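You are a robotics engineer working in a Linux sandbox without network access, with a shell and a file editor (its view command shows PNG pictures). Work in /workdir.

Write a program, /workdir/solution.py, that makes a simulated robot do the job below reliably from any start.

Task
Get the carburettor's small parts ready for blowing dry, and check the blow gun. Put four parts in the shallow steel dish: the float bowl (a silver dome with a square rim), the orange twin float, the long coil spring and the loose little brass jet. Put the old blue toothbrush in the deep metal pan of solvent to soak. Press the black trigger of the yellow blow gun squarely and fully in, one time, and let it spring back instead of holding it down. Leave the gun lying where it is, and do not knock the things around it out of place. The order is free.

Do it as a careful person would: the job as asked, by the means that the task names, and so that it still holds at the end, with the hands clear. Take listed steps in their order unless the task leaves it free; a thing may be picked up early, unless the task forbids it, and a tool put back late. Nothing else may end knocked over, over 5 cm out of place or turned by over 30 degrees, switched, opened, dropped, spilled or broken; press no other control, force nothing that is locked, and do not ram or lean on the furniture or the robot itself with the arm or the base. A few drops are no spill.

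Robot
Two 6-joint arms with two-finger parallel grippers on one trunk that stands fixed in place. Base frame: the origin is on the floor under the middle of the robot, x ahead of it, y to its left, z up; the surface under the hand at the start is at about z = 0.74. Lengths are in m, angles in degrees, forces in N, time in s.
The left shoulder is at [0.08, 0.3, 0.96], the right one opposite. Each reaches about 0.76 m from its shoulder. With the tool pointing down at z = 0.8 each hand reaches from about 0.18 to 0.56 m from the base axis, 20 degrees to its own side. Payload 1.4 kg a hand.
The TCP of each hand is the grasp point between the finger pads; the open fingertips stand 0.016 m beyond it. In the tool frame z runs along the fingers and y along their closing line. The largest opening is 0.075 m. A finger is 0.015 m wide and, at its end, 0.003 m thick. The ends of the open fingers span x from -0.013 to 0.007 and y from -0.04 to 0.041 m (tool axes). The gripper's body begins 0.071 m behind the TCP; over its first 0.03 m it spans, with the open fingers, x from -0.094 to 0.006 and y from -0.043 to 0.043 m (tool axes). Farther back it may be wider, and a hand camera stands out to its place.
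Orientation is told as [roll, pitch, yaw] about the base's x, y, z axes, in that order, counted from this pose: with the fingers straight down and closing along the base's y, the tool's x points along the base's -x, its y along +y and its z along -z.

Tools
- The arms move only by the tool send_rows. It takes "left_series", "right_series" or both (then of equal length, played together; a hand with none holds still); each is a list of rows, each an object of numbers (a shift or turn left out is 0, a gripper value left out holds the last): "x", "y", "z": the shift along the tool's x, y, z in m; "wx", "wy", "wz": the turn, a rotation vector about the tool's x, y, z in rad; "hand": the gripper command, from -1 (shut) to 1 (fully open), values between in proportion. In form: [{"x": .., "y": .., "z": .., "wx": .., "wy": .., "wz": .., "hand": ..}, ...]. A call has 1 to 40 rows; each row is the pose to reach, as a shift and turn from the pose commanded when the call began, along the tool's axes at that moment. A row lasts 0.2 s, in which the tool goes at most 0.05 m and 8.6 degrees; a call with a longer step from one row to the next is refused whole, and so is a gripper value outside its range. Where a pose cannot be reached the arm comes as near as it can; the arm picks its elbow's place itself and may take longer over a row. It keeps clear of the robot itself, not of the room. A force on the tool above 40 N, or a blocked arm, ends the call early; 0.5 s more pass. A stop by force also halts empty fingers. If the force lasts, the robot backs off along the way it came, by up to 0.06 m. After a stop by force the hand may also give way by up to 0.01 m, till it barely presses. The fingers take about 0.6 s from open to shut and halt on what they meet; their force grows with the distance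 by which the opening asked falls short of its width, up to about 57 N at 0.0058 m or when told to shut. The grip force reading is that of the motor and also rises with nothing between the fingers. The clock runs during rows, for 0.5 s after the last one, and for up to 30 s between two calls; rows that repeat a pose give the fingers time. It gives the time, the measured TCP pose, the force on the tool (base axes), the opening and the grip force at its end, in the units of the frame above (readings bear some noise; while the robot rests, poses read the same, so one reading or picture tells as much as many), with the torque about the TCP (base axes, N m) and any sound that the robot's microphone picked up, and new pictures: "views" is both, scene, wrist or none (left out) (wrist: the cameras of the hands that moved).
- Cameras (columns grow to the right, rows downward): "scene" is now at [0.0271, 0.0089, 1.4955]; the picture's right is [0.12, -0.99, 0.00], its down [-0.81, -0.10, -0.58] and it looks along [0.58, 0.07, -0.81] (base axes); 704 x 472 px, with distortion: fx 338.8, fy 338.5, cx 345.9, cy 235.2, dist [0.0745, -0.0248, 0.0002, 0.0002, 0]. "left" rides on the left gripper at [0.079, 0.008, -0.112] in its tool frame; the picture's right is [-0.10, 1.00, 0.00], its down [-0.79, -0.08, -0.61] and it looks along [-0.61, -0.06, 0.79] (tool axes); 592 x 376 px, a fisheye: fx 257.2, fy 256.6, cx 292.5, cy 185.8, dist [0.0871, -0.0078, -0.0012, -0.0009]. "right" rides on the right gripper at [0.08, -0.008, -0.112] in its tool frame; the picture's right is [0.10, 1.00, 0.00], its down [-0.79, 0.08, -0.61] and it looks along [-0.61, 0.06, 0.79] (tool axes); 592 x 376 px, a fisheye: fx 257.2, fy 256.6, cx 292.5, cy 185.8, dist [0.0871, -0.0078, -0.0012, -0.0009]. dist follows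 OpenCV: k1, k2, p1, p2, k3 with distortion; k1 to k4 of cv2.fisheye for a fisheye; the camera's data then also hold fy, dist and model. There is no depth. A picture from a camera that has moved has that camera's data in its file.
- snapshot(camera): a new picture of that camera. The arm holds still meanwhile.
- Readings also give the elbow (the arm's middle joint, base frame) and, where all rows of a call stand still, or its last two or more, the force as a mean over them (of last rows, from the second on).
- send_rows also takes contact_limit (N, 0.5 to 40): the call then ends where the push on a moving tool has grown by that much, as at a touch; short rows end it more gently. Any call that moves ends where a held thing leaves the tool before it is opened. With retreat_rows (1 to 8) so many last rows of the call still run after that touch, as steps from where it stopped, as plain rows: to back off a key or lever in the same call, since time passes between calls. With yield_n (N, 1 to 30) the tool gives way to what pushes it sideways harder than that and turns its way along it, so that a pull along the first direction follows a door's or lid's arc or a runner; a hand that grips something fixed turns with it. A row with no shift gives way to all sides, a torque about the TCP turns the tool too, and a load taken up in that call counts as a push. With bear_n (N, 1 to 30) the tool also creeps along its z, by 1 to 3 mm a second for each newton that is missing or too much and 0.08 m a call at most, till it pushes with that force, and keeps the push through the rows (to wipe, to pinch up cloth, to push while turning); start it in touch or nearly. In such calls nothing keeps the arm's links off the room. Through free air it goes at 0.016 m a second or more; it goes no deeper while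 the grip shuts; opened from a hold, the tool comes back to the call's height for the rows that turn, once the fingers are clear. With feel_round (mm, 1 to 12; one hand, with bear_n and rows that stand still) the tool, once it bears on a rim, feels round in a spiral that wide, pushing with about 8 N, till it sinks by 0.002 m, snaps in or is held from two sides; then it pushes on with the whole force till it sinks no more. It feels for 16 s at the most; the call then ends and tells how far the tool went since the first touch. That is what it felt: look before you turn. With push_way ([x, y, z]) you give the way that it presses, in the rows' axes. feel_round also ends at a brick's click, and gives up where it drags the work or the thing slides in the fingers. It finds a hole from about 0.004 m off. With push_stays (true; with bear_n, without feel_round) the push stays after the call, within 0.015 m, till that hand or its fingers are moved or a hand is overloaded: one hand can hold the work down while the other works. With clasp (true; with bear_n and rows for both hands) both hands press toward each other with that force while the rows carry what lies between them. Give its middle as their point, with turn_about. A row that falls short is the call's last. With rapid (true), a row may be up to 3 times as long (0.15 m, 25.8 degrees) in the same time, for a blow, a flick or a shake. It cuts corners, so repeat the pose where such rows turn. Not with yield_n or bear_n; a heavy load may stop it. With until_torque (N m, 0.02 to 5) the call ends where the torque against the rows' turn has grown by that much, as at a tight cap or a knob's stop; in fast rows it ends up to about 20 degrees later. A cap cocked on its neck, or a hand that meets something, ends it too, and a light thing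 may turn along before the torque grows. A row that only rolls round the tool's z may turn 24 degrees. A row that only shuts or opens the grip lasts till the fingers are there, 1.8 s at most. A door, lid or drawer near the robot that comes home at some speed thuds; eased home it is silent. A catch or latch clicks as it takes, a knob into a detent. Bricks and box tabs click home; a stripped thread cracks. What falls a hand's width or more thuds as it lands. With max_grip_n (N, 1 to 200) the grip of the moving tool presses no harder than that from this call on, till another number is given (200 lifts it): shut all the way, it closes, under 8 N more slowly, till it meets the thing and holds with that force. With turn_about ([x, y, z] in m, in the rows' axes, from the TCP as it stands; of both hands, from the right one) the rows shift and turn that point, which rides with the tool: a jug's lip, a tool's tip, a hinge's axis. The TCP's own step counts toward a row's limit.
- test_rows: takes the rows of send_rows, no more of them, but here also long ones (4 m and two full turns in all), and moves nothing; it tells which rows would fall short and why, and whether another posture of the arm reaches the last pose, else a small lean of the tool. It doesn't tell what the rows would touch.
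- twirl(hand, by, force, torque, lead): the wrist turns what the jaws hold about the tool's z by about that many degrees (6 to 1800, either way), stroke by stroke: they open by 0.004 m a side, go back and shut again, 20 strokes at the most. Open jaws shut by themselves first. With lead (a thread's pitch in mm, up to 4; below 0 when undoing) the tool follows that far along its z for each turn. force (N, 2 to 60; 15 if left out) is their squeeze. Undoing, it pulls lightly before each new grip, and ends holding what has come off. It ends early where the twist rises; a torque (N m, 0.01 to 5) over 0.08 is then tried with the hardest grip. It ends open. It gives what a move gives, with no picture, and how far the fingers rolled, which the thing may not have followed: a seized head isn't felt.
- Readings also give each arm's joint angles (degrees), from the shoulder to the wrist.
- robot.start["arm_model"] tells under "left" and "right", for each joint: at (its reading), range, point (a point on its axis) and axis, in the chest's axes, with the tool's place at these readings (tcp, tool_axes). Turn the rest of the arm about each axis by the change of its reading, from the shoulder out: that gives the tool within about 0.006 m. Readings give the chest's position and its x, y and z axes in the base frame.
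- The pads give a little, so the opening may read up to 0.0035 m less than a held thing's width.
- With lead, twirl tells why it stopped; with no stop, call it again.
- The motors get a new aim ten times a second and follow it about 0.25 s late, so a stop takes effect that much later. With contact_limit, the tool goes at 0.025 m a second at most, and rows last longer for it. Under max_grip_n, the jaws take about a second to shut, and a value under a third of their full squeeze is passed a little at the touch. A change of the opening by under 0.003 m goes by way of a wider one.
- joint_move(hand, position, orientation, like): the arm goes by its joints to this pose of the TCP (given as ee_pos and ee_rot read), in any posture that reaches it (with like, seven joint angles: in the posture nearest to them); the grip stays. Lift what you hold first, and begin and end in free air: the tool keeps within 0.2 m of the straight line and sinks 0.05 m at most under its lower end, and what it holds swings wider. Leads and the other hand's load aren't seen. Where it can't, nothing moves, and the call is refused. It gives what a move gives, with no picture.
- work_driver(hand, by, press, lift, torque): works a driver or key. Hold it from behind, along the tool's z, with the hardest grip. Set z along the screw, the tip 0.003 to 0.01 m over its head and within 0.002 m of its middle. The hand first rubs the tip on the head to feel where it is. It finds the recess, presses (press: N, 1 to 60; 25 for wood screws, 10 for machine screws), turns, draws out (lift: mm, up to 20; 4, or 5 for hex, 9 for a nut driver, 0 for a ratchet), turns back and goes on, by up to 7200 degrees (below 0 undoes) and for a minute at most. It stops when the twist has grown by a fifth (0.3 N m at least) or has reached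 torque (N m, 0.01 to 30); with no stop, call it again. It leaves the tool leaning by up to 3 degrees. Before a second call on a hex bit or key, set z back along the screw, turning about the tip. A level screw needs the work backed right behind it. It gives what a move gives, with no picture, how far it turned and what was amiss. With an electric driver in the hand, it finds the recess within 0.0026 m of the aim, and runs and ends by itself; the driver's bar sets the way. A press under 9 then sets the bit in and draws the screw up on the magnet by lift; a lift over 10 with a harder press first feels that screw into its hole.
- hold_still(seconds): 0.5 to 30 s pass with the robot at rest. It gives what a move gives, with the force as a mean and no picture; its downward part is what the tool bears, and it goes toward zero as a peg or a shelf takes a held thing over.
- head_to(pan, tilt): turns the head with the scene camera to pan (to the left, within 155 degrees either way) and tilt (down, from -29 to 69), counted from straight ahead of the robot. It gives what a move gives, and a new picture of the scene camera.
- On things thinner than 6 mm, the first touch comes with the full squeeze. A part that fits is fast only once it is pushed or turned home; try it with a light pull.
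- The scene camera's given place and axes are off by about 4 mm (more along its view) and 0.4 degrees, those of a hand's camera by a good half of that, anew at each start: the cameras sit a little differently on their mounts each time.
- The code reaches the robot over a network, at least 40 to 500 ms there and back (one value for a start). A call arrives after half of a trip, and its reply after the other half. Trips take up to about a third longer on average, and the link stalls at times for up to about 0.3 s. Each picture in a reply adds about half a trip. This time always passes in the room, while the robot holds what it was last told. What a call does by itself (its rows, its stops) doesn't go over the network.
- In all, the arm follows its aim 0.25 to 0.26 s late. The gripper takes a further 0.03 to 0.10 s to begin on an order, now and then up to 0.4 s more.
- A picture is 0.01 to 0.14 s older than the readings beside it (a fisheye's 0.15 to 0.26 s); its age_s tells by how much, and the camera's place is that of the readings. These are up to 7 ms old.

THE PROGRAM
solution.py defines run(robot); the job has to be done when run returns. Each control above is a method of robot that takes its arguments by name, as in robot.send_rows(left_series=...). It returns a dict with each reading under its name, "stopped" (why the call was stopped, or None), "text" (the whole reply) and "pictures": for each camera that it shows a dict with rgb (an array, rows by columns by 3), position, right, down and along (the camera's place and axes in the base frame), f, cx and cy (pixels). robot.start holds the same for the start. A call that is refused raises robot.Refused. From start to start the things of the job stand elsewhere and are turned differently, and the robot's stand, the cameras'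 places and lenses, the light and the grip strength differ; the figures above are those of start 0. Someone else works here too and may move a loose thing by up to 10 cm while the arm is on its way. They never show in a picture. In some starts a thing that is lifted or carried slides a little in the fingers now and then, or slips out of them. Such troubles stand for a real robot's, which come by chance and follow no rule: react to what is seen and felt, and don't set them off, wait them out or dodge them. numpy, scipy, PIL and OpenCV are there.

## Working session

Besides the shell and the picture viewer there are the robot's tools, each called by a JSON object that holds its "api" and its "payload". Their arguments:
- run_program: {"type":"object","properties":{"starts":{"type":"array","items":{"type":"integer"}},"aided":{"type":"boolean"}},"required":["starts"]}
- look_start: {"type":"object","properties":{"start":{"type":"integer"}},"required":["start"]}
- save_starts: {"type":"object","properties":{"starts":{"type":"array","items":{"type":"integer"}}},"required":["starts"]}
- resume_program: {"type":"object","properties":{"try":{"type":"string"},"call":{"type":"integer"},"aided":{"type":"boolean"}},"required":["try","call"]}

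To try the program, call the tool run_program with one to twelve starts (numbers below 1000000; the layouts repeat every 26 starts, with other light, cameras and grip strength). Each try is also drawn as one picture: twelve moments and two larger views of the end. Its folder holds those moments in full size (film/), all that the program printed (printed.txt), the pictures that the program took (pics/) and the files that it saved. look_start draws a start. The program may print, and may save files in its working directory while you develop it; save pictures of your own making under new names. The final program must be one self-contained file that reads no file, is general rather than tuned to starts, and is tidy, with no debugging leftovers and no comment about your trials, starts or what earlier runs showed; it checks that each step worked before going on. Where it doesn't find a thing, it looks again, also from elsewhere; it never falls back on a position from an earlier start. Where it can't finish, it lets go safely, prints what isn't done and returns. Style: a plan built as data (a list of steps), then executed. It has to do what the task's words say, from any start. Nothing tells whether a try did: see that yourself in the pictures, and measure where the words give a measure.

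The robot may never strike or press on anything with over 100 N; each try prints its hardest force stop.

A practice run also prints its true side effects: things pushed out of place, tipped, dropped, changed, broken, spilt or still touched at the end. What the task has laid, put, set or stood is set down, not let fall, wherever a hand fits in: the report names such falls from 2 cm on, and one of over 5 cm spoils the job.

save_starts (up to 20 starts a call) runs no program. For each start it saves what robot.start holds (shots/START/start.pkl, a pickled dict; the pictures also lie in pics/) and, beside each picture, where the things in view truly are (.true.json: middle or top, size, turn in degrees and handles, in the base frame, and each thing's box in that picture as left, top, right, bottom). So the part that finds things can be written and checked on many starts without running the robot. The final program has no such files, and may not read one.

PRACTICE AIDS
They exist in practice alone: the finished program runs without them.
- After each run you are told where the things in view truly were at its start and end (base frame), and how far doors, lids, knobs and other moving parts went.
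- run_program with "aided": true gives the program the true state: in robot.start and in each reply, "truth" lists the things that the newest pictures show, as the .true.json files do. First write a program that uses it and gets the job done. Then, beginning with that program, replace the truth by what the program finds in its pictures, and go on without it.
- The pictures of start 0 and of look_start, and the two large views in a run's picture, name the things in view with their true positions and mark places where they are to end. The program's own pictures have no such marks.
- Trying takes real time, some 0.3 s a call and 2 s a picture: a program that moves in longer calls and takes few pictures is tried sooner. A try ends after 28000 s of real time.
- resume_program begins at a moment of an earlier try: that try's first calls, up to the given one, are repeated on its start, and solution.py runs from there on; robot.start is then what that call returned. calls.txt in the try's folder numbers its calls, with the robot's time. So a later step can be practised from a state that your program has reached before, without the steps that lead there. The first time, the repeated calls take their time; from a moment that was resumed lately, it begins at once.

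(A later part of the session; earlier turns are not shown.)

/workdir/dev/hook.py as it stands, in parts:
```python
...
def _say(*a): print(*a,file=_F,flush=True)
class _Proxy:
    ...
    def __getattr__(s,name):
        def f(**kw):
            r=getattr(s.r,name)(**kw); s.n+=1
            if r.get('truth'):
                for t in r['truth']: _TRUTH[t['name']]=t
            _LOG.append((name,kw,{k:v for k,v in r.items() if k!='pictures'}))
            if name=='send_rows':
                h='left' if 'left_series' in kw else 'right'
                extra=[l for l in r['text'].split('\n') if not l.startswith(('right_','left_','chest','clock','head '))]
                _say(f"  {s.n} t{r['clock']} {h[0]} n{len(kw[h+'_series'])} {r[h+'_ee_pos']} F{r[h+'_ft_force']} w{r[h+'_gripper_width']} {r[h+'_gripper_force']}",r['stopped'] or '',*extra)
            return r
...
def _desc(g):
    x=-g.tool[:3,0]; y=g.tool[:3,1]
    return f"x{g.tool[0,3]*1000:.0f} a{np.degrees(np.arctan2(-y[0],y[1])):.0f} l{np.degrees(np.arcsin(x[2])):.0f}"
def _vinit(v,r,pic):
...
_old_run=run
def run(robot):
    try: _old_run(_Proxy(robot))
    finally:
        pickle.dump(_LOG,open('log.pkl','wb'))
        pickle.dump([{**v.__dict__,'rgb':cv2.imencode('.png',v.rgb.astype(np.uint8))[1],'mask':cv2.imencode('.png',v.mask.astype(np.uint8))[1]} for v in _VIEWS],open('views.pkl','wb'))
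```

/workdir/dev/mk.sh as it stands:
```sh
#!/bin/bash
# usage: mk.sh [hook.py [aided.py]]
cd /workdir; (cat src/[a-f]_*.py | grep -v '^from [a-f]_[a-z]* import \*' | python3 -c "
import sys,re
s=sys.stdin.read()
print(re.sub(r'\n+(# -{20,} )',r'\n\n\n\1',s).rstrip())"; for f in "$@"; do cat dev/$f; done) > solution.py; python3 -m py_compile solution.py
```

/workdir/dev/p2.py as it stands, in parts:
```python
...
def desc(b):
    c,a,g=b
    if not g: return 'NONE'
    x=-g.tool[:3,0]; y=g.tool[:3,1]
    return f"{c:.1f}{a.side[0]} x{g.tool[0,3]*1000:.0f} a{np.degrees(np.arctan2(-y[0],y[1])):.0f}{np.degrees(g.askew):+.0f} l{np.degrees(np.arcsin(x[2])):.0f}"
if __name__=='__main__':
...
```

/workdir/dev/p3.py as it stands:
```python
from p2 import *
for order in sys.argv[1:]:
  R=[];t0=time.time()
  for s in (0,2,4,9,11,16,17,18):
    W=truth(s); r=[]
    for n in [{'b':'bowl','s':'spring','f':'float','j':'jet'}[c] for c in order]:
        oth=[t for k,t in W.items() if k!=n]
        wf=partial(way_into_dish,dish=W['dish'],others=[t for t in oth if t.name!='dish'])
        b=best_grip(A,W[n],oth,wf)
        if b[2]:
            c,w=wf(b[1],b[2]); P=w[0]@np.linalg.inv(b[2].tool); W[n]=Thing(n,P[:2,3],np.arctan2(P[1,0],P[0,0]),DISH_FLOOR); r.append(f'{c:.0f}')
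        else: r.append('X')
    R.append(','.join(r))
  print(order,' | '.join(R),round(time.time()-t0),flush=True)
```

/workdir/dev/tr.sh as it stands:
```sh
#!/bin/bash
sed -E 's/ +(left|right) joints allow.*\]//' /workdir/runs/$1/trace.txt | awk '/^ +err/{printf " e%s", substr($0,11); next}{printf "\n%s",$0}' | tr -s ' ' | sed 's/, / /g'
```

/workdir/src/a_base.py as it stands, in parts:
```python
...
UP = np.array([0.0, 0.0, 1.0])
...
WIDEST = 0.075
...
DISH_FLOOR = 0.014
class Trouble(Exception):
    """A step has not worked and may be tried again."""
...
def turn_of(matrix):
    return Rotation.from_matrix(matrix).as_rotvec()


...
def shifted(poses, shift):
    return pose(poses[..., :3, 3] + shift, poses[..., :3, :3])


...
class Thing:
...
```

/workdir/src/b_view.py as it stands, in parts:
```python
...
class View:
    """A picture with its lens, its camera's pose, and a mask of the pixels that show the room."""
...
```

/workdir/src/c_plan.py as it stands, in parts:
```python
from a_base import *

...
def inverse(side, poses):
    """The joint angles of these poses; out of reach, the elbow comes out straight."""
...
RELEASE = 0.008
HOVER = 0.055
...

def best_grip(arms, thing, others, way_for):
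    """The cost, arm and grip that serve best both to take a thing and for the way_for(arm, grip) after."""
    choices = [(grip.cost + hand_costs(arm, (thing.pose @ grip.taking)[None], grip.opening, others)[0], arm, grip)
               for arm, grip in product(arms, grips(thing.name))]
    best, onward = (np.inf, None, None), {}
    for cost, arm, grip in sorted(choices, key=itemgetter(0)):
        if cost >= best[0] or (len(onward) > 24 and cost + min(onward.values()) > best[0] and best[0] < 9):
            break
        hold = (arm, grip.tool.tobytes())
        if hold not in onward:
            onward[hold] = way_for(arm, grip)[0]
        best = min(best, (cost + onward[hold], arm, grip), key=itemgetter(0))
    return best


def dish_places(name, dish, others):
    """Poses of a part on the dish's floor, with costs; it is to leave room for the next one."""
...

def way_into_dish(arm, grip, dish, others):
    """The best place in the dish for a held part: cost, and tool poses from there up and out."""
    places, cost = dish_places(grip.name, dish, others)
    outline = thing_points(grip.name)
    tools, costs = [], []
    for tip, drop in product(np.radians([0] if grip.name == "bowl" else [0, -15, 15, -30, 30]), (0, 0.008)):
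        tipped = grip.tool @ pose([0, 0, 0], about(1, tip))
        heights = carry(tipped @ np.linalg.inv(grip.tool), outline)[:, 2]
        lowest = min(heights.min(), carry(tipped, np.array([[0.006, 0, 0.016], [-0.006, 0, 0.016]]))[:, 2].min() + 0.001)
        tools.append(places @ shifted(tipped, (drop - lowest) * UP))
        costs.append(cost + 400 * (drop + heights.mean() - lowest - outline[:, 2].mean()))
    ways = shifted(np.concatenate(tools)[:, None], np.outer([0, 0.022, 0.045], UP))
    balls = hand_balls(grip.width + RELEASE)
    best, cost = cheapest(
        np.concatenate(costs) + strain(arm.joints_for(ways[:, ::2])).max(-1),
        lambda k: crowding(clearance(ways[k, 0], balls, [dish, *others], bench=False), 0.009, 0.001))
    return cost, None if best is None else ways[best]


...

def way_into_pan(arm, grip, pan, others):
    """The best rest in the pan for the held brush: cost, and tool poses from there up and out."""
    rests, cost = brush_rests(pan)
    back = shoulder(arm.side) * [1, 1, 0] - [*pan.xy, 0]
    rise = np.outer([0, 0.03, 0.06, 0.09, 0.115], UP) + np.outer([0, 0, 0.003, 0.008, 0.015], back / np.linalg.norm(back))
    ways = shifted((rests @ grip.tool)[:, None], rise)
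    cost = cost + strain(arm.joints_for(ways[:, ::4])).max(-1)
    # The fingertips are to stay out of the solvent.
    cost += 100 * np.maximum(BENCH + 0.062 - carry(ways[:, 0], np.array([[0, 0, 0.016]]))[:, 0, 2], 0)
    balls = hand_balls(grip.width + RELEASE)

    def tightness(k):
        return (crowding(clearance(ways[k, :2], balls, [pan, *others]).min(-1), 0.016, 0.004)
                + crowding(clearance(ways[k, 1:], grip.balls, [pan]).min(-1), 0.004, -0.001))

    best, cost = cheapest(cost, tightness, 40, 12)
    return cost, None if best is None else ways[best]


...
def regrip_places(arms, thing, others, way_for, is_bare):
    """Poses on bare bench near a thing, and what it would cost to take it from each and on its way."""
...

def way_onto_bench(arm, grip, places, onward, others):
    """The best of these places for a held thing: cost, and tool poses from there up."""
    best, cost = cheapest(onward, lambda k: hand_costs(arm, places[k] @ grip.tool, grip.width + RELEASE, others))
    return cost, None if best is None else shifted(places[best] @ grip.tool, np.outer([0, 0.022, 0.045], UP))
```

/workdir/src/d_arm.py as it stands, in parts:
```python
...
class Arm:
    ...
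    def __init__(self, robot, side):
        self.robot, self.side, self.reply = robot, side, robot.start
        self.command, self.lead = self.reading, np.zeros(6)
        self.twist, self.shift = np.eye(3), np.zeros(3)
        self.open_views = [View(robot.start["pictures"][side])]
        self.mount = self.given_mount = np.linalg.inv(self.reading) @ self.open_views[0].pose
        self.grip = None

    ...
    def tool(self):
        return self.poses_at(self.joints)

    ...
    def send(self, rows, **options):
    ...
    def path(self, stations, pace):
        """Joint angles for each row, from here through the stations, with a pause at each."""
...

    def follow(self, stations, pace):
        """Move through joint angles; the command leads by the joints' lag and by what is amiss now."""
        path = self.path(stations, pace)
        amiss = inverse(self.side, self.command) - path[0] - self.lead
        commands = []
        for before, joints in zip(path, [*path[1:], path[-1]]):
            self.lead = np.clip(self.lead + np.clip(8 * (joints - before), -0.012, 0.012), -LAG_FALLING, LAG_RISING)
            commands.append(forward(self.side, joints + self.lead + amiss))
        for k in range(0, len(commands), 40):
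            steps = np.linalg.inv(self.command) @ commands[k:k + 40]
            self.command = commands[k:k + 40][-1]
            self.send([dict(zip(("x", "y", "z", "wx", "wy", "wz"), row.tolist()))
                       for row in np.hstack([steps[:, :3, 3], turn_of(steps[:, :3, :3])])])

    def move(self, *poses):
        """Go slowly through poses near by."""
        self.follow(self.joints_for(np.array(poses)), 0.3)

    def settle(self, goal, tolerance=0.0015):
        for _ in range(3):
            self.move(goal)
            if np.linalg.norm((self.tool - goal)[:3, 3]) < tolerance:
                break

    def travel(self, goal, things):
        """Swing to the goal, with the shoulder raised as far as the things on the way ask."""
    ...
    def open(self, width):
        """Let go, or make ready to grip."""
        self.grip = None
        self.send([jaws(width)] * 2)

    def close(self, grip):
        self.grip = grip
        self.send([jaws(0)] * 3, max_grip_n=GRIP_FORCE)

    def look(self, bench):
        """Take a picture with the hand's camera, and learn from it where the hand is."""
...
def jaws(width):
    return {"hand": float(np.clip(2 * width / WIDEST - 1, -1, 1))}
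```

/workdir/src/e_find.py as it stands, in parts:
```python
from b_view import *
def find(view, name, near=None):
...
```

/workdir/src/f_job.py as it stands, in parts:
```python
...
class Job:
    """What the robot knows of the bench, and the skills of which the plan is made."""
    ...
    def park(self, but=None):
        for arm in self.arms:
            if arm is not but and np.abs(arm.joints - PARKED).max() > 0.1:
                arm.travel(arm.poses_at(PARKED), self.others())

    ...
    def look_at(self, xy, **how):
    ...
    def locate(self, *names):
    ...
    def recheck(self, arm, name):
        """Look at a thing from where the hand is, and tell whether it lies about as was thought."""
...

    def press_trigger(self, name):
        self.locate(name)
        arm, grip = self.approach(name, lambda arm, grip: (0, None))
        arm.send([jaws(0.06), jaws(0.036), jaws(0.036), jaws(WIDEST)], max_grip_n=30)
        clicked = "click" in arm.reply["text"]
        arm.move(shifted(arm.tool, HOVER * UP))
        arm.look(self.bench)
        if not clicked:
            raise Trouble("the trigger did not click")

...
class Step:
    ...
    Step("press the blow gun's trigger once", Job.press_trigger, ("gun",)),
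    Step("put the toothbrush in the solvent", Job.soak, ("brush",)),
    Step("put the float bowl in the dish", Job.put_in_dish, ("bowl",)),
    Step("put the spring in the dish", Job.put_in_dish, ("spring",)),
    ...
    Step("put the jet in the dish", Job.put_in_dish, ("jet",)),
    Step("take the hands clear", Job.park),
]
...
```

```bash
cd /workdir; python3 - <<'E'
s=open('src/c_plan.py').read()
s=s.replace('from a_base import *','from b_view import *')
s=s.replace('''def way_into_dish(arm, grip, dish, others):
    """The best place in the dish for a held part: cost, and tool poses from there up and out."""
    places, cost = dish_places(grip.name, dish, others)
''','''def way_into_dish(places, cost, others, arm, grip):
    """The best of these places for a held part: cost, and tool poses from there up and out."""
''').replace("balls, [dish, *others], bench=False)","balls, others, bench=False)")
s=s.replace("def way_into_pan(arm, grip, pan, others):","def way_into_pan(pan, others, arm, grip):").replace("balls, [pan, *others])","balls, others)")
s=s.replace("def way_onto_bench(arm, grip, places, onward, others):","def way_onto_bench(places, onward, others, arm, grip):")
open('src/c_plan.py','w').write(s)
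s=open('dev/p3.py').read()
s=s.replace("partial(way_into_dish,dish=W['dish'],others=[t for t in oth if t.name!='dish'])","partial(way_into_dish,*dish_places(n,W['dish'],oth),oth)")
open('dev/p3.py','w').write(s)
E
cd dev; export OMP_NUM_THREADS=1 OPENBLAS_NUM_THREADS=1; (timeout 560 python3 p3.py bsfj bfsj fbsj fsbj > ../tmp/p0.txt & timeout 560 python3 p3.py sbfj sfbj sjfb bfjs > ../tmp/p1.txt; wait); cat ../tmp/p[01].txt
```

```text
bsfj 1,2,7,3 | 1,3,6,4 | 1,2,8,4 | 1,2,8,4 | 1,2,2,5 | 1,2,6,3 | 1,3,9,4 | 1,3,10,3 32
bfsj 1,2,2,3 | 1,1,5,3 | 1,1,4,3 | 1,2,6,4 | 1,1,4,4 | 1,2,6,3 | 1,2,7,2 | 1,2,5,4 32
fbsj 1,1,1,5 | 0,1,2,5 | 0,1,2,6 | 0,1,2,6 | 0,1,3,5 | 1,1,6,2 | 1,1,4,6 | 1,1,3,5 41
fsbj 1,1,1,2 | 0,1,2,6 | 0,1,1,2 | 0,1,1,2 | 0,1,0,3 | 1,0,1,2 | 1,2,X,1 | 1,1,2,3 31
sbfj 1,1,4,2 | 2,1,2,5 | 1,1,2,2 | 1,1,3,2 | 1,1,2,6 | 1,1,4,2 | 2,1,4,4 | 2,1,2,7 40
sfbj 1,1,1,2 | 2,1,5,5 | 1,0,1,4 | 1,0,1,4 | 1,1,3,7 | 1,1,1,3 | 2,1,3,5 | 2,1,2,6 45
sjfb 1,1,2,X | 2,0,2,X | 1,1,1,2 | 1,1,1,2 | 1,1,2,X | 1,1,2,1 | 2,1,1,4 | 2,1,1,X 37
bfjs 1,2,2,6 | 1,1,2,5 | 1,1,2,6 | 1,2,1,6 | 1,1,3,7 | 1,2,2,7 | 1,2,2,7 | 1,2,2,X 27
```

```bash
cd /workdir; python3 - <<'E'
s=open('src/c_plan.py').read()
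s=s.replace("-30, 30]), (0, 0.008)):","-30, 30]), (0, 0.008, 0.016)):")
open('src/c_plan.py','w').write(s)

s=open('src/d_arm.py').read()
s=s.replace('''        self.command, self.lead = self.reading, np.zeros(6)
        self.twist''','''        self.command, self.lead, self.amiss = self.reading, np.zeros(6), np.zeros(6)
        self.twist''')
s=s.replace('''            self.command, self.lead = self.reading, np.zeros(6)''','''            self.command, self.lead, self.amiss = self.reading, np.zeros(6), np.zeros(6)''')
s=s.replace('''    def follow(self, stations, pace):
        """Move through joint angles; the command leads by the joints' lag and by what is amiss now."""''','''    def follow(self, stations, pace, to_touch=False):
        """Move through joint angles; the command leads by the joints' lag and by what was last amiss."""''')
s=s.replace('''        amiss = inverse(self.side, self.command) - path[0] - self.lead
''','').replace("self.lead + amiss))","self.lead + self.amiss))")
s=s.replace('''turn_of(steps[:, :3, :3])])])
''','''turn_of(steps[:, :3, :3])])])
        if not to_touch:
            self.amiss += np.clip(inverse(self.side, self.command) - self.joints - self.lead - self.amiss, -0.015, 0.015)
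''')
s=s.replace('''    def move(self, *poses):''','''    def move(self, *poses, to_touch=False):''').replace("np.array(poses)), 0.3)","np.array(poses)), 0.3, to_touch)")
s=s.replace('''        self.send([jaws(width)] * 2)''','''        if abs(self.width - width) > 0.001:
            self.send([jaws(width)] * 2, max_grip_n=200)''')
open('src/d_arm.py','w').write(s)

s=open('src/f_job.py').read()
a=s.index('    def best_grip'); b=s.index('    def press_trigger')
s=s[:a]+'''    def best_grip(self, name, destination):
        return best_grip(self.arms, self.things[name], self.others(name), destination(name))

    def approach(self, name, destination):
        """Bring open fingers down round a thing, with a look at each stage."""
        for _ in range(5):
            _, arm, grip = self.best_grip(name, destination)
            if not grip:
                raise Trouble(f"no hand can take the {name} as it lies")
            self.park(but=arm)
            arm.travel(shifted(self.things[name].pose @ grip.taking, HOVER * UP), self.others())
            arm.open(WIDEST)
            if not self.recheck(arm, name):
                continue
            arm.open(grip.opening)
            arm.move(shifted(self.things[name].pose @ grip.taking, 0.025 * UP))
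            if not self.recheck(arm, name):
                arm.move(shifted(arm.tool, 0.03 * UP))
                continue
            goal = self.things[name].pose @ grip.taking
            arm.settle(shifted(goal, 0.018 * UP))
            arm.move(shifted(goal, 0.006 * UP))
            arm.move(goal, to_touch=True)
            return arm, grip
        raise Trouble(f"the {name} does not stay in one place")

    def transfer(self, name, destination, vessel=None):
        """Pick a thing up and set it down at the foot of the way that way_for(arm, grip) gives."""
        arm, grip = self.approach(name, destination)
        self.things.pop(name)
        try:
            arm.close(grip)
            arm.move(shifted(arm.tool, 0.04 * UP))
            arm.look(self.bench)
            way = self.bring_over(arm, destination, vessel)
            arm.move(*way[-2:0:-1])
            arm.look(self.bench)
            arm.move(shifted(way[0], 0.011 * UP))
            arm.move(way[0], to_touch=True)
        finally:
            self.last_known[name] = [arm.tool[:2, 3]]
        arm.open(grip.width + RELEASE)
        place = way[0] @ np.linalg.inv(grip.tool)
        self.things[name] = Thing(name, place[:2, 3], np.arctan2(place[1, 0], place[0, 0]), DISH_FLOOR * (vessel == "dish"))
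        arm.move(*way[1:])
        arm.look(self.bench)
        return arm

    def bring_over(self, arm, destination, vessel):
        """Carry the load to the top of its way down, and give that way as the hand sees it there."""
        for _ in range(4):
            way = destination(arm.grip.name)(arm, arm.grip)[1]
            if way is None:
                break
            arm.travel(way[-1], self.others())
            if not vessel:
                return way
            before = self.things[vessel].xy
            if self.recheck(arm, vessel):
                return shifted(way, [*(self.things[vessel].xy - before), 0])
        raise Trouble(f"there is no way to set the {arm.grip.name} down")

    def into_dish(self, name):
        others = self.others(name)
        return partial(way_into_dish, *dish_places(name, self.things["dish"], others), others)

    def into_pan(self, name):
        return partial(way_into_pan, self.things["pan"], self.others(name))

    def put(self, name, vessel):
        destination, bearable = {"dish": (self.into_dish, 18), "pan": (self.into_pan, 6)}[vessel]
        self.locate(vessel, name)
        direct = self.best_grip(name, destination)[0]
        if direct > bearable:
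            others = self.others(name)
            onto_bench = partial(way_onto_bench, *regrip_places(
                self.arms, self.things[name], others, destination(name), self.bench.is_bare), others)
            if self.best_grip(name, lambda _: onto_bench)[0] < direct - 1:
                self.transfer(name, lambda _: onto_bench)
        self.transfer(name, destination, vessel)
        self.look_at(self.things[vessel].xy)

'''+s[b:]
s=s.replace("self.approach(name, lambda arm, grip: (0, None))","self.approach(name, lambda _: lambda arm, grip: (0, None))")
s=s.replace('Job.soak, ("brush",)','Job.put, ("brush", "pan")')
a=s.index('    Step("put the float bowl'); b=s.index('    Step("take the hands')
s=s[:a]+'''    Step("put the float bowl in the dish", Job.put, ("bowl", "dish")),
    Step("put the twin float in the dish", Job.put, ("float", "dish")),
    Step("put the spring in the dish", Job.put, ("spring", "dish")),
    Step("put the jet in the dish", Job.put, ("jet", "dish")),
'''+s[b:]
open('src/f_job.py','w').write(s)
s=open('dev/hook.py').read()
s=s.replace("y[1])):.0f} l","y[1])):.0f}{np.degrees(g.askew):+.0f} l")
s=s.replace("""                for t in r['truth']: _TRUTH[t['name']]=t
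""","""                for t in r['truth']:
                    o=_TRUTH.get(t['name'])
                    if o and t['name']!='fallen leaf' and np.linalg.norm(np.subtract(o['centre'],t['centre']))>0.006: _say('TRUE',t['name'],o['centre'],o.get('yaw'),'->',t['centre'],t.get('yaw'),t.get('tilt'))
                    _TRUTH[t['name']]=t
""")
s=s.replace("    try: _old_run(_Proxy(robot))\n","    try:\n        p=_Proxy(robot); _old_run(p); View(p.snapshot(camera='scene')['pictures']['scene'])\n")
open('dev/hook.py','w').write(s)
E
dev/mk.sh hook.py aided.py
```

```text
(no output)
```

{"api": "run_program", "payload": {"starts": [0,2,4,5,8,9,16,17], "aided": true}}

```text
start 0: the program ran to its end; ended at 358 s after 170 calls; force stops 0; side effects: none; picture: runs/008_start0/film.png
truly, at the start (base frame, m): float bowl middle [0.35, -0.236, 0.76], turned 43.0 degrees; steel parts dish middle [0.45, -0.08, 0.761], turned -90.0 degrees; twin float middle [0.714, -0.186, 0.749], turned 4.0 degrees; slide spring middle [0.325, -0.146, 0.748], turned -166.0 degrees; main jet middle [0.346, 0.03, 0.743], turned -90.0 degrees; old toothbrush middle [0.635, 0.193, 0.748], turned -163.0 degrees; wash pan middle [0.692, 0.003, 0.791], turned 138.0 degrees; blow gun trigger middle [0.414, 0.138, 0.75], turned to -0.0 degrees (shut 0.0, open 18.0); pebble middle [0.512, -0.253, 0.742], turned -40.0 degrees; blow gun middle [0.4, 0.119, 0.75], turned -91.0 degrees; sweet wrapper middle [0.533, -0.241, 0.74], its own corners [[0.511, -0.244, 0.74], [0.549, -0.255, 0.74], [0.555, -0.238, 0.74], [0.516, -0.226, 0.74]], 100% lying open; fallen leaf middle [0.255, -0.158, 0.742], turned -125.0 degrees; fallen leaf middle [0.32, -0.07, 0.742], turned 153.0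 degrees; vice jaw middle [0.21, 0.53, 0.81], slid to 0.0 (shut 0.0, open 0.08); vice screw bar middle [0.135, 0.53, 0.786], turned to 0.0 degrees (shut 0.0, open 200.0)
truly, at the end (base frame, m): float bowl middle [0.469, -0.092, 0.774], turned -29.0 degrees; steel parts dish middle [0.45, -0.08, 0.761], turned -90.0 degrees; twin float middle [0.436, -0.043, 0.763], turned 114.0 degrees; slide spring middle [0.408, -0.087, 0.762], turned -81.0 degrees; main jet middle [0.484, -0.048, 0.757], turned -119.0 degrees; old toothbrush middle [0.697, 0.007, 0.79], turned -90.0 degrees; wash pan middle [0.692, 0.003, 0.791], turned 138.0 degrees; blow gun trigger middle [0.413, 0.142, 0.75], turned to -0.0 degrees (shut 0.0, open 18.0); vice jaw middle [0.21, 0.53, 0.81], slid to 0.0 (shut 0.0, open 0.08); fallen leaf middle [0.255, -0.158, 0.742], turned -125.0 degrees; blow gun middle [0.398, 0.123, 0.75], turned -94.0 degrees; sweet wrapper middle [0.533, -0.241, 0.74], its own corners [[0.511, -0.244, 0.74], [0.549, -0.255, 0.74], [0.555, -0.238, 0.74], [0.516, -0.226, 0.74]], 100% lying open; fallen leaf middle [0.32, -0.07, 0.742], turned 153.0 degrees
truly, parts that move: blow gun trigger turns from 0 (shut) to 18 (open) degrees: -0 at the start, -0 to -0 on the way, -0 at the end; vice jaw slides from 0 (shut) to 80 (open) mm: 0 at the start, 0 to 0 on the way, 0 at the end; vice screw bar turns from 0 (shut) to 200 (open) degrees: 0 at the start, 0 to 0 on the way, 0 at the end
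All done.

start 2: the program crashed; ended at 129 s after 64 calls; force stops 0; side effects: none; picture: runs/008_start2/film.png
truly, at the start (base frame, m): float bowl middle [0.22, -0.173, 0.76], turned 138.0 degrees; steel parts dish middle [0.35, 0.02, 0.761], turned -90.0 degrees; twin float middle [0.51, -0.225, 0.749], turned -32.0 degrees; slide spring middle [0.224, -0.073, 0.748], turned -14.0 degrees; main jet middle [0.246, 0.13, 0.743], turned -90.0 degrees; old toothbrush middle [0.406, 0.27, 0.748], turned 98.0 degrees; wash pan middle [0.59, 0.149, 0.791], turned -3.0 degrees; blow gun trigger middle [0.314, 0.238, 0.75], turned to -0.0 degrees (shut 0.0, open 18.0); pebble middle [0.412, -0.153, 0.742], turned -40.0 degrees; sweet wrapper middle [0.433, -0.141, 0.74], its own corners [[0.411, -0.144, 0.74], [0.449, -0.155, 0.74], [0.455, -0.138, 0.74], [0.416, -0.126, 0.74]], 100% lying open; fallen leaf middle [0.22, 0.03, 0.742], turned 153.0 degrees; blow gun middle [0.3, 0.219, 0.75], turned -91.0 degrees
truly, at the end (base frame, m): float bowl middle [0.309, -0.137, 0.76], turned -123.0 degrees; steel parts dish middle [0.35, 0.02, 0.761], turned -90.0 degrees; twin float middle [0.51, -0.225, 0.749], turned -32.0 degrees; slide spring middle [0.224, -0.073, 0.748], turned -14.0 degrees; main jet middle [0.246, 0.13, 0.743], turned -90.0 degrees; old toothbrush middle [0.593, 0.148, 0.791], turned 141.0 degrees; wash pan middle [0.59, 0.149, 0.791], turned -3.0 degrees; blow gun trigger middle [0.314, 0.238, 0.75], turned to -0.0 degrees (shut 0.0, open 18.0); pebble middle [0.412, -0.153, 0.742], turned -40.0 degrees; sweet wrapper middle [0.433, -0.141, 0.74], its own corners [[0.411, -0.144, 0.74], [0.449, -0.155, 0.74],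 [0.455, -0.138, 0.74], [0.416, -0.126, 0.74]], 100% lying open; fallen leaf middle [0.155, -0.058, 0.742], turned -125.0 degrees; fallen leaf middle [0.22, 0.03, 0.742], turned 153.0 degrees; blow gun middle [0.3, 0.218, 0.75], turned -91.0 degrees; vice jaw middle [0.11, 0.63, 0.81], slid to 0.0 (shut 0.0, open 0.08); vice screw bar middle [0.035, 0.63, 0.786], turned to 0.0 degrees (shut 0.0, open 200.0)
truly, parts that move: blow gun trigger turns from 0 (shut) to 18 (open) degrees: -0 at the start, -0 to -0 on the way, -0 at the end; vice jaw slides from 0 (shut) to 80 (open) mm: 0 at the start, 0 to 0 on the way, 0 at the end; vice screw bar turns from 0 (shut) to 200 (open) degrees: 0 at the start, 0 to 0 on the way, 0 at the end
    r=old(self,*a,**k)
  File "solution.py", line 677, in follow
    self.send([dict(zip(("x", "y", "z", "wx", "wy", "wz"), row.tolist()))
    ~~~~~~~~~^^^^^^^^^^^^^^^^^^^^^^^^^^^^^^^^^^^^^^^^^^^^^^^^^^^^^^^^^^^^
               for row in np.hstack([steps[:, :3, 3], turn_of(steps[:, :3, :3])])])
               ^^^^^^^^^^^^^^^^^^^^^^^^^^^^^^^^^^^^^^^^^^^^^^^^^^^^^^^^^^^^^^^^^^^^
  File "solution.py", line 654, in send
    raise Trouble(f"the {self.side} arm was stopped: {stopped}")
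<run_path>.Trouble: the right arm was stopped: stopped in row 29 (right hand): the held thing left the tool; the commanded pose is now the measured one

During handling of the above exception, another exception occurred:

Traceback (most recent call last):
  File "solution.py", line 1015, in run
    p=_Proxy(robot); _old_run(p); View(p.snapshot(camera='scene')['pictures']['scene'])
                     ~~~~~~~~^^^
  File "solution.py", line 953, in run
    undone = [step.text for step in PLAN if not carry_out(job, step)]
                                                ~~~~~~~~~^^^^^^^^^^^
  File "solution.py", line 1004, in carry_out
    t0=time.process_time(); _say('STEP',step.text); r=_old_carry(job,step); _say('END',r,f'cpu {time.process_time()-t0:.0f}'); return r
                                                      ~~~~~~~~~~^^^^^^^^^^
  File "solution.py", line 947, in carry_out
    job.recover()
    ~~~~~~~~~~~^^
  File "solution.py", line 916, in recover
    arm.move(shifted(arm.tool, 0.04 * UP))
    ~~~~~~~~^^^^^^^^^^^^^^^^^^^^^^^^^^^^^^
  File "solution.py", line 684, in move
    self.follow(self.joints_for(np.array(poses)), 0.3, to_touch)
    ~~~~~~~~~~~^^^^^^^^^^^^^^^^^^^^^^^^^^^^^^^^^^^^^^^^^^^^^^^^^
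  File "solution.py", line 984, in f
    r=old(self,*a,**k)
  File "solution.py", line 677, in follow
    self.send([dict(zip(("x", "y", "z", "wx", "wy", "wz"), row.tolist()))
    ~~~~~~~~~^^^^^^^^^^^^^^^^^^^^^^^^^^^^^^^^^^^^^^^^^^^^^^^^^^^^^^^^^^^^
  File "solution.py", line 652, in send
    raise Trouble(f"the {name} is not in the fingers")
<run_path>.Trouble: the bowl is not in the fingers

start 4: the program ran to its end; ended at 373 s after 175 calls; force stops 0; side effects: none; picture: runs/008_start4/film.png
truly, at the start (base frame, m): float bowl middle [0.415, -0.177, 0.76], turned 144.0 degrees; steel parts dish middle [0.5, -0.03, 0.761], turned -90.0 degrees; twin float middle [0.695, -0.243, 0.749], turned 151.0 degrees; slide spring middle [0.332, -0.229, 0.748], turned 100.0 degrees; main jet middle [0.396, 0.08, 0.743], turned -90.0 degrees; old toothbrush middle [0.743, 0.231, 0.748], turned 169.0 degrees; wash pan middle [0.776, -0.02, 0.791], turned 122.0 degrees; blow gun trigger middle [0.464, 0.188, 0.75], turned to -0.0 degrees (shut 0.0, open 18.0); blow gun middle [0.45, 0.169, 0.75], turned -91.0 degrees; vice jaw middle [0.26, 0.58, 0.81], slid to 0.0 (shut 0.0, open 0.08); vice screw bar middle [0.185, 0.58, 0.786], turned to 0.0 degrees (shut 0.0, open 200.0); fallen leaf middle [0.37, -0.02, 0.742], turned 153.0 degrees
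truly, at the end (base frame, m): float bowl middle [0.478, -0.022, 0.774], turned 150.0 degrees; steel parts dish middle [0.5, -0.03, 0.761], turned -90.0 degrees; twin float middle [0.517, -0.072, 0.763], turned 135.0 degrees; slide spring middle [0.536, -0.019, 0.762], turned 105.0 degrees; main jet middle [0.471, -0.062, 0.757], turned -39.0 degrees; old toothbrush middle [0.771, -0.019, 0.787], turned 28.0 degrees; wash pan middle [0.776, -0.02, 0.791], turned 122.0 degrees; blow gun trigger middle [0.467, 0.193, 0.75], turned to -0.0 degrees (shut 0.0, open 18.0); vice jaw middle [0.26, 0.58, 0.81], slid to 0.0 (shut 0.0, open 0.08); vice screw bar middle [0.185, 0.58, 0.786], turned to 0.0 degrees (shut 0.0, open 200.0); blow gun middle [0.452, 0.174, 0.75], turned -92.0 degrees; fallen leaf middle [0.305, -0.108, 0.742], turned -125.0 degrees
truly, parts that move: blow gun trigger turns from 0 (shut) to 18 (open) degrees: -0 at the start, -0 to -0 on the way, -0 at the end; vice jaw slides from 0 (shut) to 80 (open) mm: 0 at the start, 0 to 0 on the way, 0 at the end; vice screw bar turns from 0 (shut) to 200 (open) degrees: 0 at the start, 0 to 0 on the way, 0 at the end
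All done.

start 5: the program ran to its end; ended at 349 s after 168 calls; force stops 0; side effects: none; picture: runs/008_start5/film.png
truly, at the start (base frame, m): float bowl middle [0.34, -0.18, 0.76], turned -88.0 degrees; steel parts dish middle [0.4, -0.03, 0.761], turned -90.0 degrees; twin float middle [0.561, -0.176, 0.749], turned 9.0 degrees; slide spring middle [0.273, -0.168, 0.748], turned -117.0 degrees; main jet middle [0.296, 0.08, 0.743], turned -90.0 degrees; old toothbrush middle [0.647, 0.204, 0.748], turned -147.0 degrees; wash pan middle [0.679, -0.025, 0.791], turned -173.0 degrees; blow gun trigger middle [0.364, 0.188, 0.75], turned to -0.0 degrees (shut 0.0, open 18.0); fallen leaf middle [0.205, -0.108, 0.742], turned -125.0 degrees; blow gun middle [0.35, 0.169, 0.75], turned -91.0 degrees; fallen leaf middle [0.27, -0.02, 0.742], turned 153.0 degrees; vice jaw middle [0.16, 0.58, 0.81], slid to 0.0 (shut 0.0, open 0.08); sweet wrapper middle [0.483, -0.191, 0.74], its own corners [[0.461, -0.194, 0.74], [0.499, -0.205, 0.74], [0.505, -0.188, 0.74], [0.466, -0.176, 0.74]], 100% lying open; vice screw bar middle [0.085, 0.58, 0.786], turned to 0.0 degrees (shut 0.0, open 200.0)
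truly, at the end (base frame, m): float bowl middle [0.388, -0.011, 0.774], turned 120.0 degrees; steel parts dish middle [0.4, -0.03, 0.761], turned -90.0 degrees; twin float middle [0.431, -0.05, 0.763], turned -29.0 degrees; slide spring middle [0.39, -0.071, 0.762], turned 166.0 degrees; main jet middle [0.433, 0.0, 0.757], turned -148.0 degrees; old toothbrush middle [0.681, -0.032, 0.79], turned 55.0 degrees; wash pan middle [0.679, -0.025, 0.791], turned -173.0 degrees; blow gun trigger middle [0.365, 0.191, 0.75], turned to -0.0 degrees (shut 0.0, open 18.0); vice jaw middle [0.16, 0.58, 0.81], slid to 0.0 (shut 0.0, open 0.08); blow gun middle [0.35, 0.172, 0.75], turned -92.0 degrees; fallen leaf middle [0.205, -0.108, 0.742], turned -125.0 degrees; pebble middle [0.462, -0.203, 0.742], turned -40.0 degrees; sweet wrapper middle [0.483, -0.191, 0.74], its own corners [[0.461, -0.194, 0.74], [0.499, -0.205, 0.74], [0.505, -0.188, 0.74], [0.466, -0.176, 0.74]], 100% lying open
truly, parts that move: blow gun trigger turns from 0 (shut) to 18 (open) degrees: -0 at the start, -0 to -0 on the way, -0 at the end; vice jaw slides from 0 (shut) to 80 (open) mm: 0 at the start, 0 to 0 on the way, 0 at the end; vice screw bar turns from 0 (shut) to 200 (open) degrees: 0 at the start, 0 to 0 on the way, 0 at the end
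All done.

start 8: the program ran to its end; ended at 370 s after 150 calls; force stops 0; side effects: none; picture: runs/008_start8/film.png
truly, at the start (base frame, m): float bowl middle [0.352, -0.139, 0.76], turned 60.0 degrees; steel parts dish middle [0.4, 0.02, 0.761], turned -90.0 degrees; twin float middle [0.55, -0.16, 0.749], turned -34.0 degrees; slide spring middle [0.232, -0.116, 0.748], turned -122.0 degrees; main jet middle [0.296, 0.13, 0.743], turned -90.0 degrees; old toothbrush middle [0.518, 0.27, 0.748], turned -171.0 degrees; wash pan middle [0.669, 0.048, 0.791], turned -80.0 degrees; blow gun trigger middle [0.364, 0.238, 0.75], turned to -0.0 degrees (shut 0.0, open 18.0); pebble middle [0.462, -0.153, 0.742], turned -40.0 degrees; sweet wrapper middle [0.483, -0.141, 0.74], its own corners [[0.461, -0.144, 0.74], [0.499, -0.155, 0.74], [0.505, -0.138, 0.74], [0.466, -0.126, 0.74]], 100% lying open; fallen leaf middle [0.27, 0.03, 0.742], turned 153.0 degrees; fallen leaf middle [0.205, -0.058, 0.742], turned -125.0 degrees; blow gun middle [0.35, 0.219, 0.75], turned -91.0 degrees
truly, at the end (base frame, m): float bowl middle [0.422, 0.007, 0.774], turned -30.0 degrees; steel parts dish middle [0.4, 0.019, 0.761], turned -90.0 degrees; twin float middle [0.382, 0.049, 0.763], turned 119.0 degrees; slide spring middle [0.361, 0.009, 0.762], turned -77.0 degrees; main jet middle [0.401, -0.03, 0.757], turned -119.0 degrees; old toothbrush middle [0.672, 0.05, 0.788], turned -157.0 degrees; wash pan middle [0.669, 0.048, 0.791], turned -80.0 degrees; blow gun trigger middle [0.364, 0.239, 0.75], turned to -0.0 degrees (shut 0.0, open 18.0); vice jaw middle [0.16, 0.63, 0.81], slid to 0.0 (shut 0.0, open 0.08); blow gun middle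 [0.349, 0.22, 0.75], turned -92.0 degrees; pebble middle [0.462, -0.153, 0.742], turned -40.0 degrees; fallen leaf middle [0.205, -0.058, 0.742], turned -125.0 degrees
truly, parts that move: blow gun trigger turns from 0 (shut) to 18 (open) degrees: -0 at the start, -0 to -0 on the way, -0 at the end; vice jaw slides from 0 (shut) to 80 (open) mm: 0 at the start, 0 to 0 on the way, 0 at the end; vice screw bar turns from 0 (shut) to 200 (open) degrees: 0 at the start, 0 to 0 on the way, 0 at the end
All done.

start 9: the program ran to its end; ended at 336 s after 171 calls; force stops 0; side effects: none; picture: runs/008_start9/film.png
truly, at the start (base frame, m): float bowl middle [0.384, -0.113, 0.76], turned 89.0 degrees; steel parts dish middle [0.5, -0.03, 0.761], turned -90.0 degrees; twin float middle [0.708, -0.252, 0.749], turned 140.0 degrees; slide spring middle [0.403, -0.229, 0.748], turned -76.0 degrees; main jet middle [0.396, 0.08, 0.743], turned -90.0 degrees; old toothbrush middle [0.715, 0.207, 0.748], turned -175.0 degrees; wash pan middle [0.761, 0.033, 0.791], turned 78.0 degrees; blow gun trigger middle [0.464, 0.188, 0.75], turned to -0.0 degrees (shut 0.0, open 18.0); fallen leaf middle [0.305, -0.108, 0.742], turned -125.0 degrees; fallen leaf middle [0.37, -0.02, 0.742], turned 153.0 degrees; blow gun middle [0.45, 0.169, 0.75], turned -91.0 degrees
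truly, at the end (base frame, m): float bowl middle [0.532, -0.02, 0.774], turned 60.0 degrees; steel parts dish middle [0.551, -0.03, 0.761], turned -87.0 degrees; twin float middle [0.587, -0.008, 0.763], turned -174.0 degrees; slide spring middle [0.582, -0.053, 0.762], turned 46.0 degrees; main jet middle [0.535, -0.078, 0.757], turned -120.0 degrees; old toothbrush middle [0.762, 0.037, 0.785], turned -100.0 degrees; wash pan middle [0.761, 0.033, 0.791], turned 78.0 degrees; blow gun trigger middle [0.465, 0.192, 0.75], turned to -0.0 degrees (shut 0.0, open 18.0); vice jaw middle [0.26, 0.58, 0.81], slid to 0.0 (shut 0.0, open 0.08); vice screw bar middle [0.185, 0.58, 0.786], turned to 0.0 degrees (shut 0.0, open 200.0); blow gun middle [0.45, 0.173, 0.75], turned -92.0 degrees; fallen leaf middle [0.305, -0.108, 0.742], turned -125.0 degrees
truly, parts that move: blow gun trigger turns from 0 (shut) to 18 (open) degrees: -0 at the start, -0 to -0 on the way, -0 at the end; vice jaw slides from 0 (shut) to 80 (open) mm: 0 at the start, 0 to 0 on the way, 0 at the end; vice screw bar turns from 0 (shut) to 200 (open) degrees: 0 at the start, 0 to 0 on the way, 0 at the end
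All done.

start 16: the program ran to its end; ended at 409 s after 173 calls; force stops 0; side effects: none; picture: runs/008_start16/film.png
truly, at the start (base frame, m): float bowl middle [0.477, -0.278, 0.76], turned 118.0 degrees; steel parts dish middle [0.5, -0.08, 0.761], turned -90.0 degrees; twin float middle [0.697, -0.186, 0.749], turned 77.0 degrees; slide spring middle [0.393, -0.24, 0.748], turned -63.0 degrees; main jet middle [0.396, 0.03, 0.743], turned -90.0 degrees; old toothbrush middle [0.711, 0.182, 0.748], turned 156.0 degrees; wash pan middle [0.75, -0.012, 0.791], turned -20.0 degrees; blow gun trigger middle [0.464, 0.138, 0.75], turned to -0.0 degrees (shut 0.0, open 18.0); vice jaw middle [0.26, 0.53, 0.81], slid to 0.0 (shut 0.0, open 0.08); blow gun middle [0.45, 0.119, 0.75], turned -91.0 degrees; vice screw bar middle [0.185, 0.53, 0.786], turned to 0.0 degrees (shut 0.0, open 200.0); fallen leaf middle [0.305, -0.158, 0.742], turned -125.0 degrees
truly, at the end (base frame, m): float bowl middle [0.489, -0.062, 0.774], turned -60.0 degrees; steel parts dish middle [0.5, -0.08, 0.761], turned -90.0 degrees; twin float middle [0.533, -0.098, 0.763], turned -19.0 degrees; slide spring middle [0.483, -0.117, 0.762], turned -29.0 degrees; main jet middle [0.449, -0.077, 0.757], turned 16.0 degrees; old toothbrush middle [0.748, -0.009, 0.788], turned -71.0 degrees; wash pan middle [0.75, -0.012, 0.791], turned -20.0 degrees; blow gun trigger middle [0.463, 0.141, 0.75], turned to -0.0 degrees (shut 0.0, open 18.0); vice jaw middle [0.26, 0.53, 0.81], slid to 0.0 (shut 0.0, open 0.08); vice screw bar middle [0.185, 0.53, 0.786], turned to 0.0 degrees (shut 0.0, open 200.0); fallen leaf middle [0.305, -0.158, 0.742], turned -125.0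 degrees; blow gun middle [0.447, 0.122, 0.75], turned -95.0 degrees
truly, parts that move: blow gun trigger turns from 0 (shut) to 18 (open) degrees: -0 at the start, -0 to -0 on the way, -0 at the end; vice jaw slides from 0 (shut) to 80 (open) mm: 0 at the start, 0 to 0 on the way, 0 at the end; vice screw bar turns from 0 (shut) to 200 (open) degrees: 0 at the start, 0 to 0 on the way, 0 at the end
All done.

start 17: the program ran to its end; ended at 324 s after 157 calls; force stops 0; side effects: none; picture: runs/008_start17/film.png
truly, at the start (base frame, m): float bowl middle [0.302, -0.229, 0.76], turned -119.0 degrees; steel parts dish middle [0.4, -0.08, 0.761], turned -90.0 degrees; twin float middle [0.585, -0.161, 0.749], turned -44.0 degrees; slide spring middle [0.207, -0.231, 0.748], turned 10.0 degrees; main jet middle [0.296, 0.03, 0.743], turned -90.0 degrees; old toothbrush middle [0.513, 0.234, 0.748], turned 174.0 degrees; wash pan middle [0.629, 0.01, 0.791], turned 24.0 degrees; blow gun trigger middle [0.364, 0.138, 0.75], turned to -0.0 degrees (shut 0.0, open 18.0); pebble middle [0.462, -0.253, 0.742], turned -40.0 degrees; sweet wrapper middle [0.483, -0.241, 0.74], its own corners [[0.461, -0.244, 0.74], [0.499, -0.255, 0.74], [0.505, -0.238, 0.74], [0.466, -0.226, 0.74]], 100% lying open; blow gun middle [0.35, 0.119, 0.75], turned -91.0 degrees; fallen leaf middle [0.205, -0.158, 0.742], turned -125.0 degrees; fallen leaf middle [0.27, -0.07, 0.742], turned 153.0 degrees; vice jaw middle [0.16, 0.53, 0.81], slid to 0.0 (shut 0.0, open 0.08); bottle cap middle [0.82, 0.2, 0.933], turned -90.0 degrees; solvent bottle middle [0.82, 0.2, 0.839], turned -90.0 degrees
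truly, at the end (base frame, m): float bowl middle [0.418, -0.093, 0.774], turned 150.0 degrees; steel parts dish middle [0.4, -0.08, 0.761], turned -91.0 degrees; twin float middle [0.374, -0.064, 0.763], turned -123.0 degrees; slide spring middle [0.37, -0.106, 0.762], turned 134.0 degrees; main jet middle [0.397, -0.04, 0.757], turned 179.0 degrees; old toothbrush middle [0.632, 0.01, 0.789], turned -179.0 degrees; wash pan middle [0.629, 0.01, 0.791], turned 25.0 degrees; blow gun trigger middle [0.364, 0.141, 0.75], turned to -0.0 degrees (shut 0.0, open 18.0); vice jaw middle [0.16, 0.53, 0.81], slid to 0.0 (shut 0.0, open 0.08); fallen leaf middle [0.205, -0.158, 0.742], turned -125.0 degrees; blow gun middle [0.348, 0.122, 0.75], turned -94.0 degrees; sweet wrapper middle [0.483, -0.241, 0.74], its own corners [[0.461, -0.244, 0.74], [0.499, -0.255, 0.74], [0.505, -0.238, 0.74], [0.466, -0.226, 0.74]], 100% lying open; fallen leaf middle [0.27, -0.07, 0.742], turned 153.0 degrees
truly, parts that move: blow gun trigger turns from 0 (shut) to 18 (open) degrees: -0 at the start, -0 to -0 on the way, -0 at the end; vice jaw slides from 0 (shut) to 80 (open) mm: 0 at the start, 0 to 0 on the way, 0 at the end
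While trying to put the float bowl in the dish: the right arm was stopped: stopped in row 15 (right hand): the held thing left the tool; the commanded pose is now the measured one.
All done.
```

```bash
cd /workdir; for s in 0 2 4 5 8 9 16 17; do echo "== $s"; dev/tr.sh 008_start$s | grep -E 'False|stopped|heard|reach|TRUE' | grep -vE 'TRUE.*(0\.7[789][0-9]?|0\.[89][0-9]*)\]' | cut -c1-230 | grep -v 'TRUE main jet.*0.757\]'; done; dev/tr.sh 008_start2 | tail -9;  dev/tr.sh 008_start17 | grep -A6 -B3 stopped
```

```text
== 0
 14 t27.6 l n4 [0.3978 0.164 0.761] F[-1.8 1.1 0.1] w0.075 0.0 heard: click
TRUE old toothbrush [0.514 0.276 0.757] -90.0 -> [0.513 0.277 0.749] -90.0 3
 look 29 False [ 4.6 -7.9 -3.6] [0.6 2.7 2.1]
TRUE main jet [0.484 -0.048 0.767] -119.0 -> [0.484 -0.048 0.758] -119.0 84
== 2
 12 t23.7 l n4 [0.2969 0.2631 0.7595] F[-0.8 0.5 0.2] w0.0749 0.1 heard: click
 look 10 False [ 1.6 2.1 -6.6] [ 1.4 1.2 -1. ]
 63 t127.4 r n40 [0.2961 -0.1487 0.8056] F[0.3 0.5 -2.4] w0.0316 0.0 stopped in row 29 (right hand): the held thing left the tool; the commanded pose is now the measured one stopped in row 29 (right hand): the held thing left the 
== 4
 13 t26.4 l n4 [0.4485 0.2178 0.76] F[0.7 0.1 0.6] w0.0749 0.1 heard: click
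TRUE old toothbrush [0.502 0.354 0.757] 120.0 -> [0.502 0.353 0.749] 120.0 2
TRUE main jet [0.396 0.08 0.743] -90.0 -> [0.423 0.029 0.743] -84.0 87
== 5
 12 t23.9 l n4 [0.3464 0.2162 0.7594] F[-0.6 0.0 0.5] w0.0748 0.0 heard: click
TRUE old toothbrush [0.496 0.158 0.767] 74.0 -> [0.486 0.16 0.758] 75.0 1
TRUE old toothbrush [0.486 0.16 0.758] 75.0 -> [0.485 0.16 0.748] 75.0 2
TRUE main jet [0.432 -0.001 0.767] -150.0 -> [0.434 0.001 0.759] -149.0 84
== 8
 12 t27.2 l n4 [0.3461 0.2665 0.7593] F[-2.4 -0.4 0.6] w0.0749 0.0 heard: click
TRUE main jet [0.4 -0.031 0.768] -113.0 -> [0.4 -0.03 0.76] -112.0 102
== 9
 12 t24.3 l n4 [0.4479 0.2158 0.7606] F[0.2 0.0 1.9] w0.075 0.1 heard: click
TRUE old toothbrush [0.519 0.367 0.76] 106.0 -> [0.515 0.366 0.748] 106.0 2
 look 14 False [ 1.1 -2.8 -1.9] [ 0.7 1.5 -2.2]
 look 16 False [ 7.1 -0.7 -8.8] [2.1 2.1 0.9]
TRUE steel parts dish [0.5 -0.03 0.761] -90.0 -> [0.551 -0.03 0.761] -87.0 0
TRUE slide spring [0.578 -0.057 0.767] 45.0 -> [0.583 -0.053 0.763] 45.0 1
== 16
 12 t26.5 l n4 [0.4479 0.1671 0.7569] F[0.4 0.8 0.9] w0.0747 0.0 heard: click
TRUE old toothbrush [0.517 0.339 0.769] 106.0 -> [0.511 0.34 0.757] 106.0 3
TRUE old toothbrush [0.511 0.34 0.757] 106.0 -> [0.509 0.34 0.749] 105.0 4
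 look 14 False [ 2. -1.4 2.6] [-0.4 -0.7 -0.8]
 look 15 False [ 2. -1.4 2.6] [-0.4 -0.7 -0.8]
 look 16 False [ 2. -1.4 2.6] [-0.4 -0.7 -0.8]
TRUE twin float [0.697 -0.186 0.749] 77.0 -> [0.629 -0.149 0.749] 79.0 0
TRUE main jet [0.45 -0.078 0.767] 16.0 -> [0.451 -0.076 0.758] 16.0 85
== 17
 14 t28.1 l n4 [0.348 0.1632 0.7625] F[0.3 1.2 2.5] w0.075 0.0 heard: click
 look 10 False [ 2.1 4.5 -5.8] [-1.1 1.6 2.3]
 53 t112.6 r n31 [0.3457 -0.1777 0.82] F[-2.2 -0.8 0.0] w0.0327 0.0 stopped in row 15 (right hand): the held thing left the tool; the commanded pose is now the measured one stopped in row 15 (right hand): the held thing left the t
 58 t114.2 r n4 [0.2266 -0.1731 0.7735] F[-0.2 0.7 1.3] w0.0749 0.0 e[1.5 0.3 0.2]
 59 t115.5 r n3 [0.224 -0.1733 0.7667] F[0.6 -0.5 0.5] w0.0749 0.1 e[-1.1 0.1 -0.6]
 60 t118.3 r n3 [0.2225 -0.174 0.7658] F[0.4 0.4 1.1] w0.0507 17.5
TRUE float bowl [0.221 -0.174 0.76] 138.0 -> [0.223 -0.174 0.799] 138.0 1
 61 t120.1 r n6 [0.2241 -0.1737 0.8053] F[-1.0 -0.9 -3.1] w0.0507 18.2 e[ 1.6 0.3 -0.5]
 look 18 True [-1.4 0.3 -4. ] [ 0.2 -3.6 2.8]
TRUE float bowl [0.223 -0.174 0.799] 138.0 -> [0.309 -0.137 0.76] -123.0 0
 63 t127.4 r n40 [0.2961 -0.1487 0.8056] F[0.3 0.5 -2.4] w0.0316 0.0 stopped in row 29 (right hand): the held thing left the tool; the commanded pose is now the measured one stopped in row 29 (right hand): the held thing left the tool; the commanded pose is now the measured one
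 64 t129.2 r n6 [0.2981 -0.1486 0.8477] F[3.1 2.1 -1.4] w0.0 0.1 51 t108.1 r n6 [0.2976 -0.2297 0.8057] F[-2.4 -0.7 -1.3] w0.0507 15.9 e[1.2 1.9 3.4]
 look 15 True [ 1.7 -2.1 -0.7] [-3.2 0.2 -0.6]
TRUE float bowl [0.302 -0.226 0.803] -119.0 -> [0.303 -0.208 0.76] -148.0 0
 53 t112.6 r n31 [0.3457 -0.1777 0.82] F[-2.2 -0.8 0.0] w0.0327 0.0 stopped in row 15 (right hand): the held thing left the tool; the commanded pose is now the measured one stopped in row 15 (right hand): the held thing left the tool; the commanded pose is now the measured one
 54 t113.9 r n2 [0.3455 -0.1767 0.8197] F[2.1 1.5 -0.7] w0.075 0.1
 55 t116.8 r n11 [0.372 -0.1716 0.8673] F[-4.3 -1.4 0.2] w0.075 0.0 e[-0.2 0.2 3.3]
 look 16 True [ 3.8 0.5 -1.4] [-3.3 -0.1 0.5]
GRIP bowl 0.8 right x5 a180+0 l10
GRIP bowl 0.8 right x5 a180+0 l10
 57 t122.7 r n12 [0.2985 -0.2086 0.8207] F[3.2 0.1 -0.6] w0.075 0.0 e[3.3 2.4 1.5]
```

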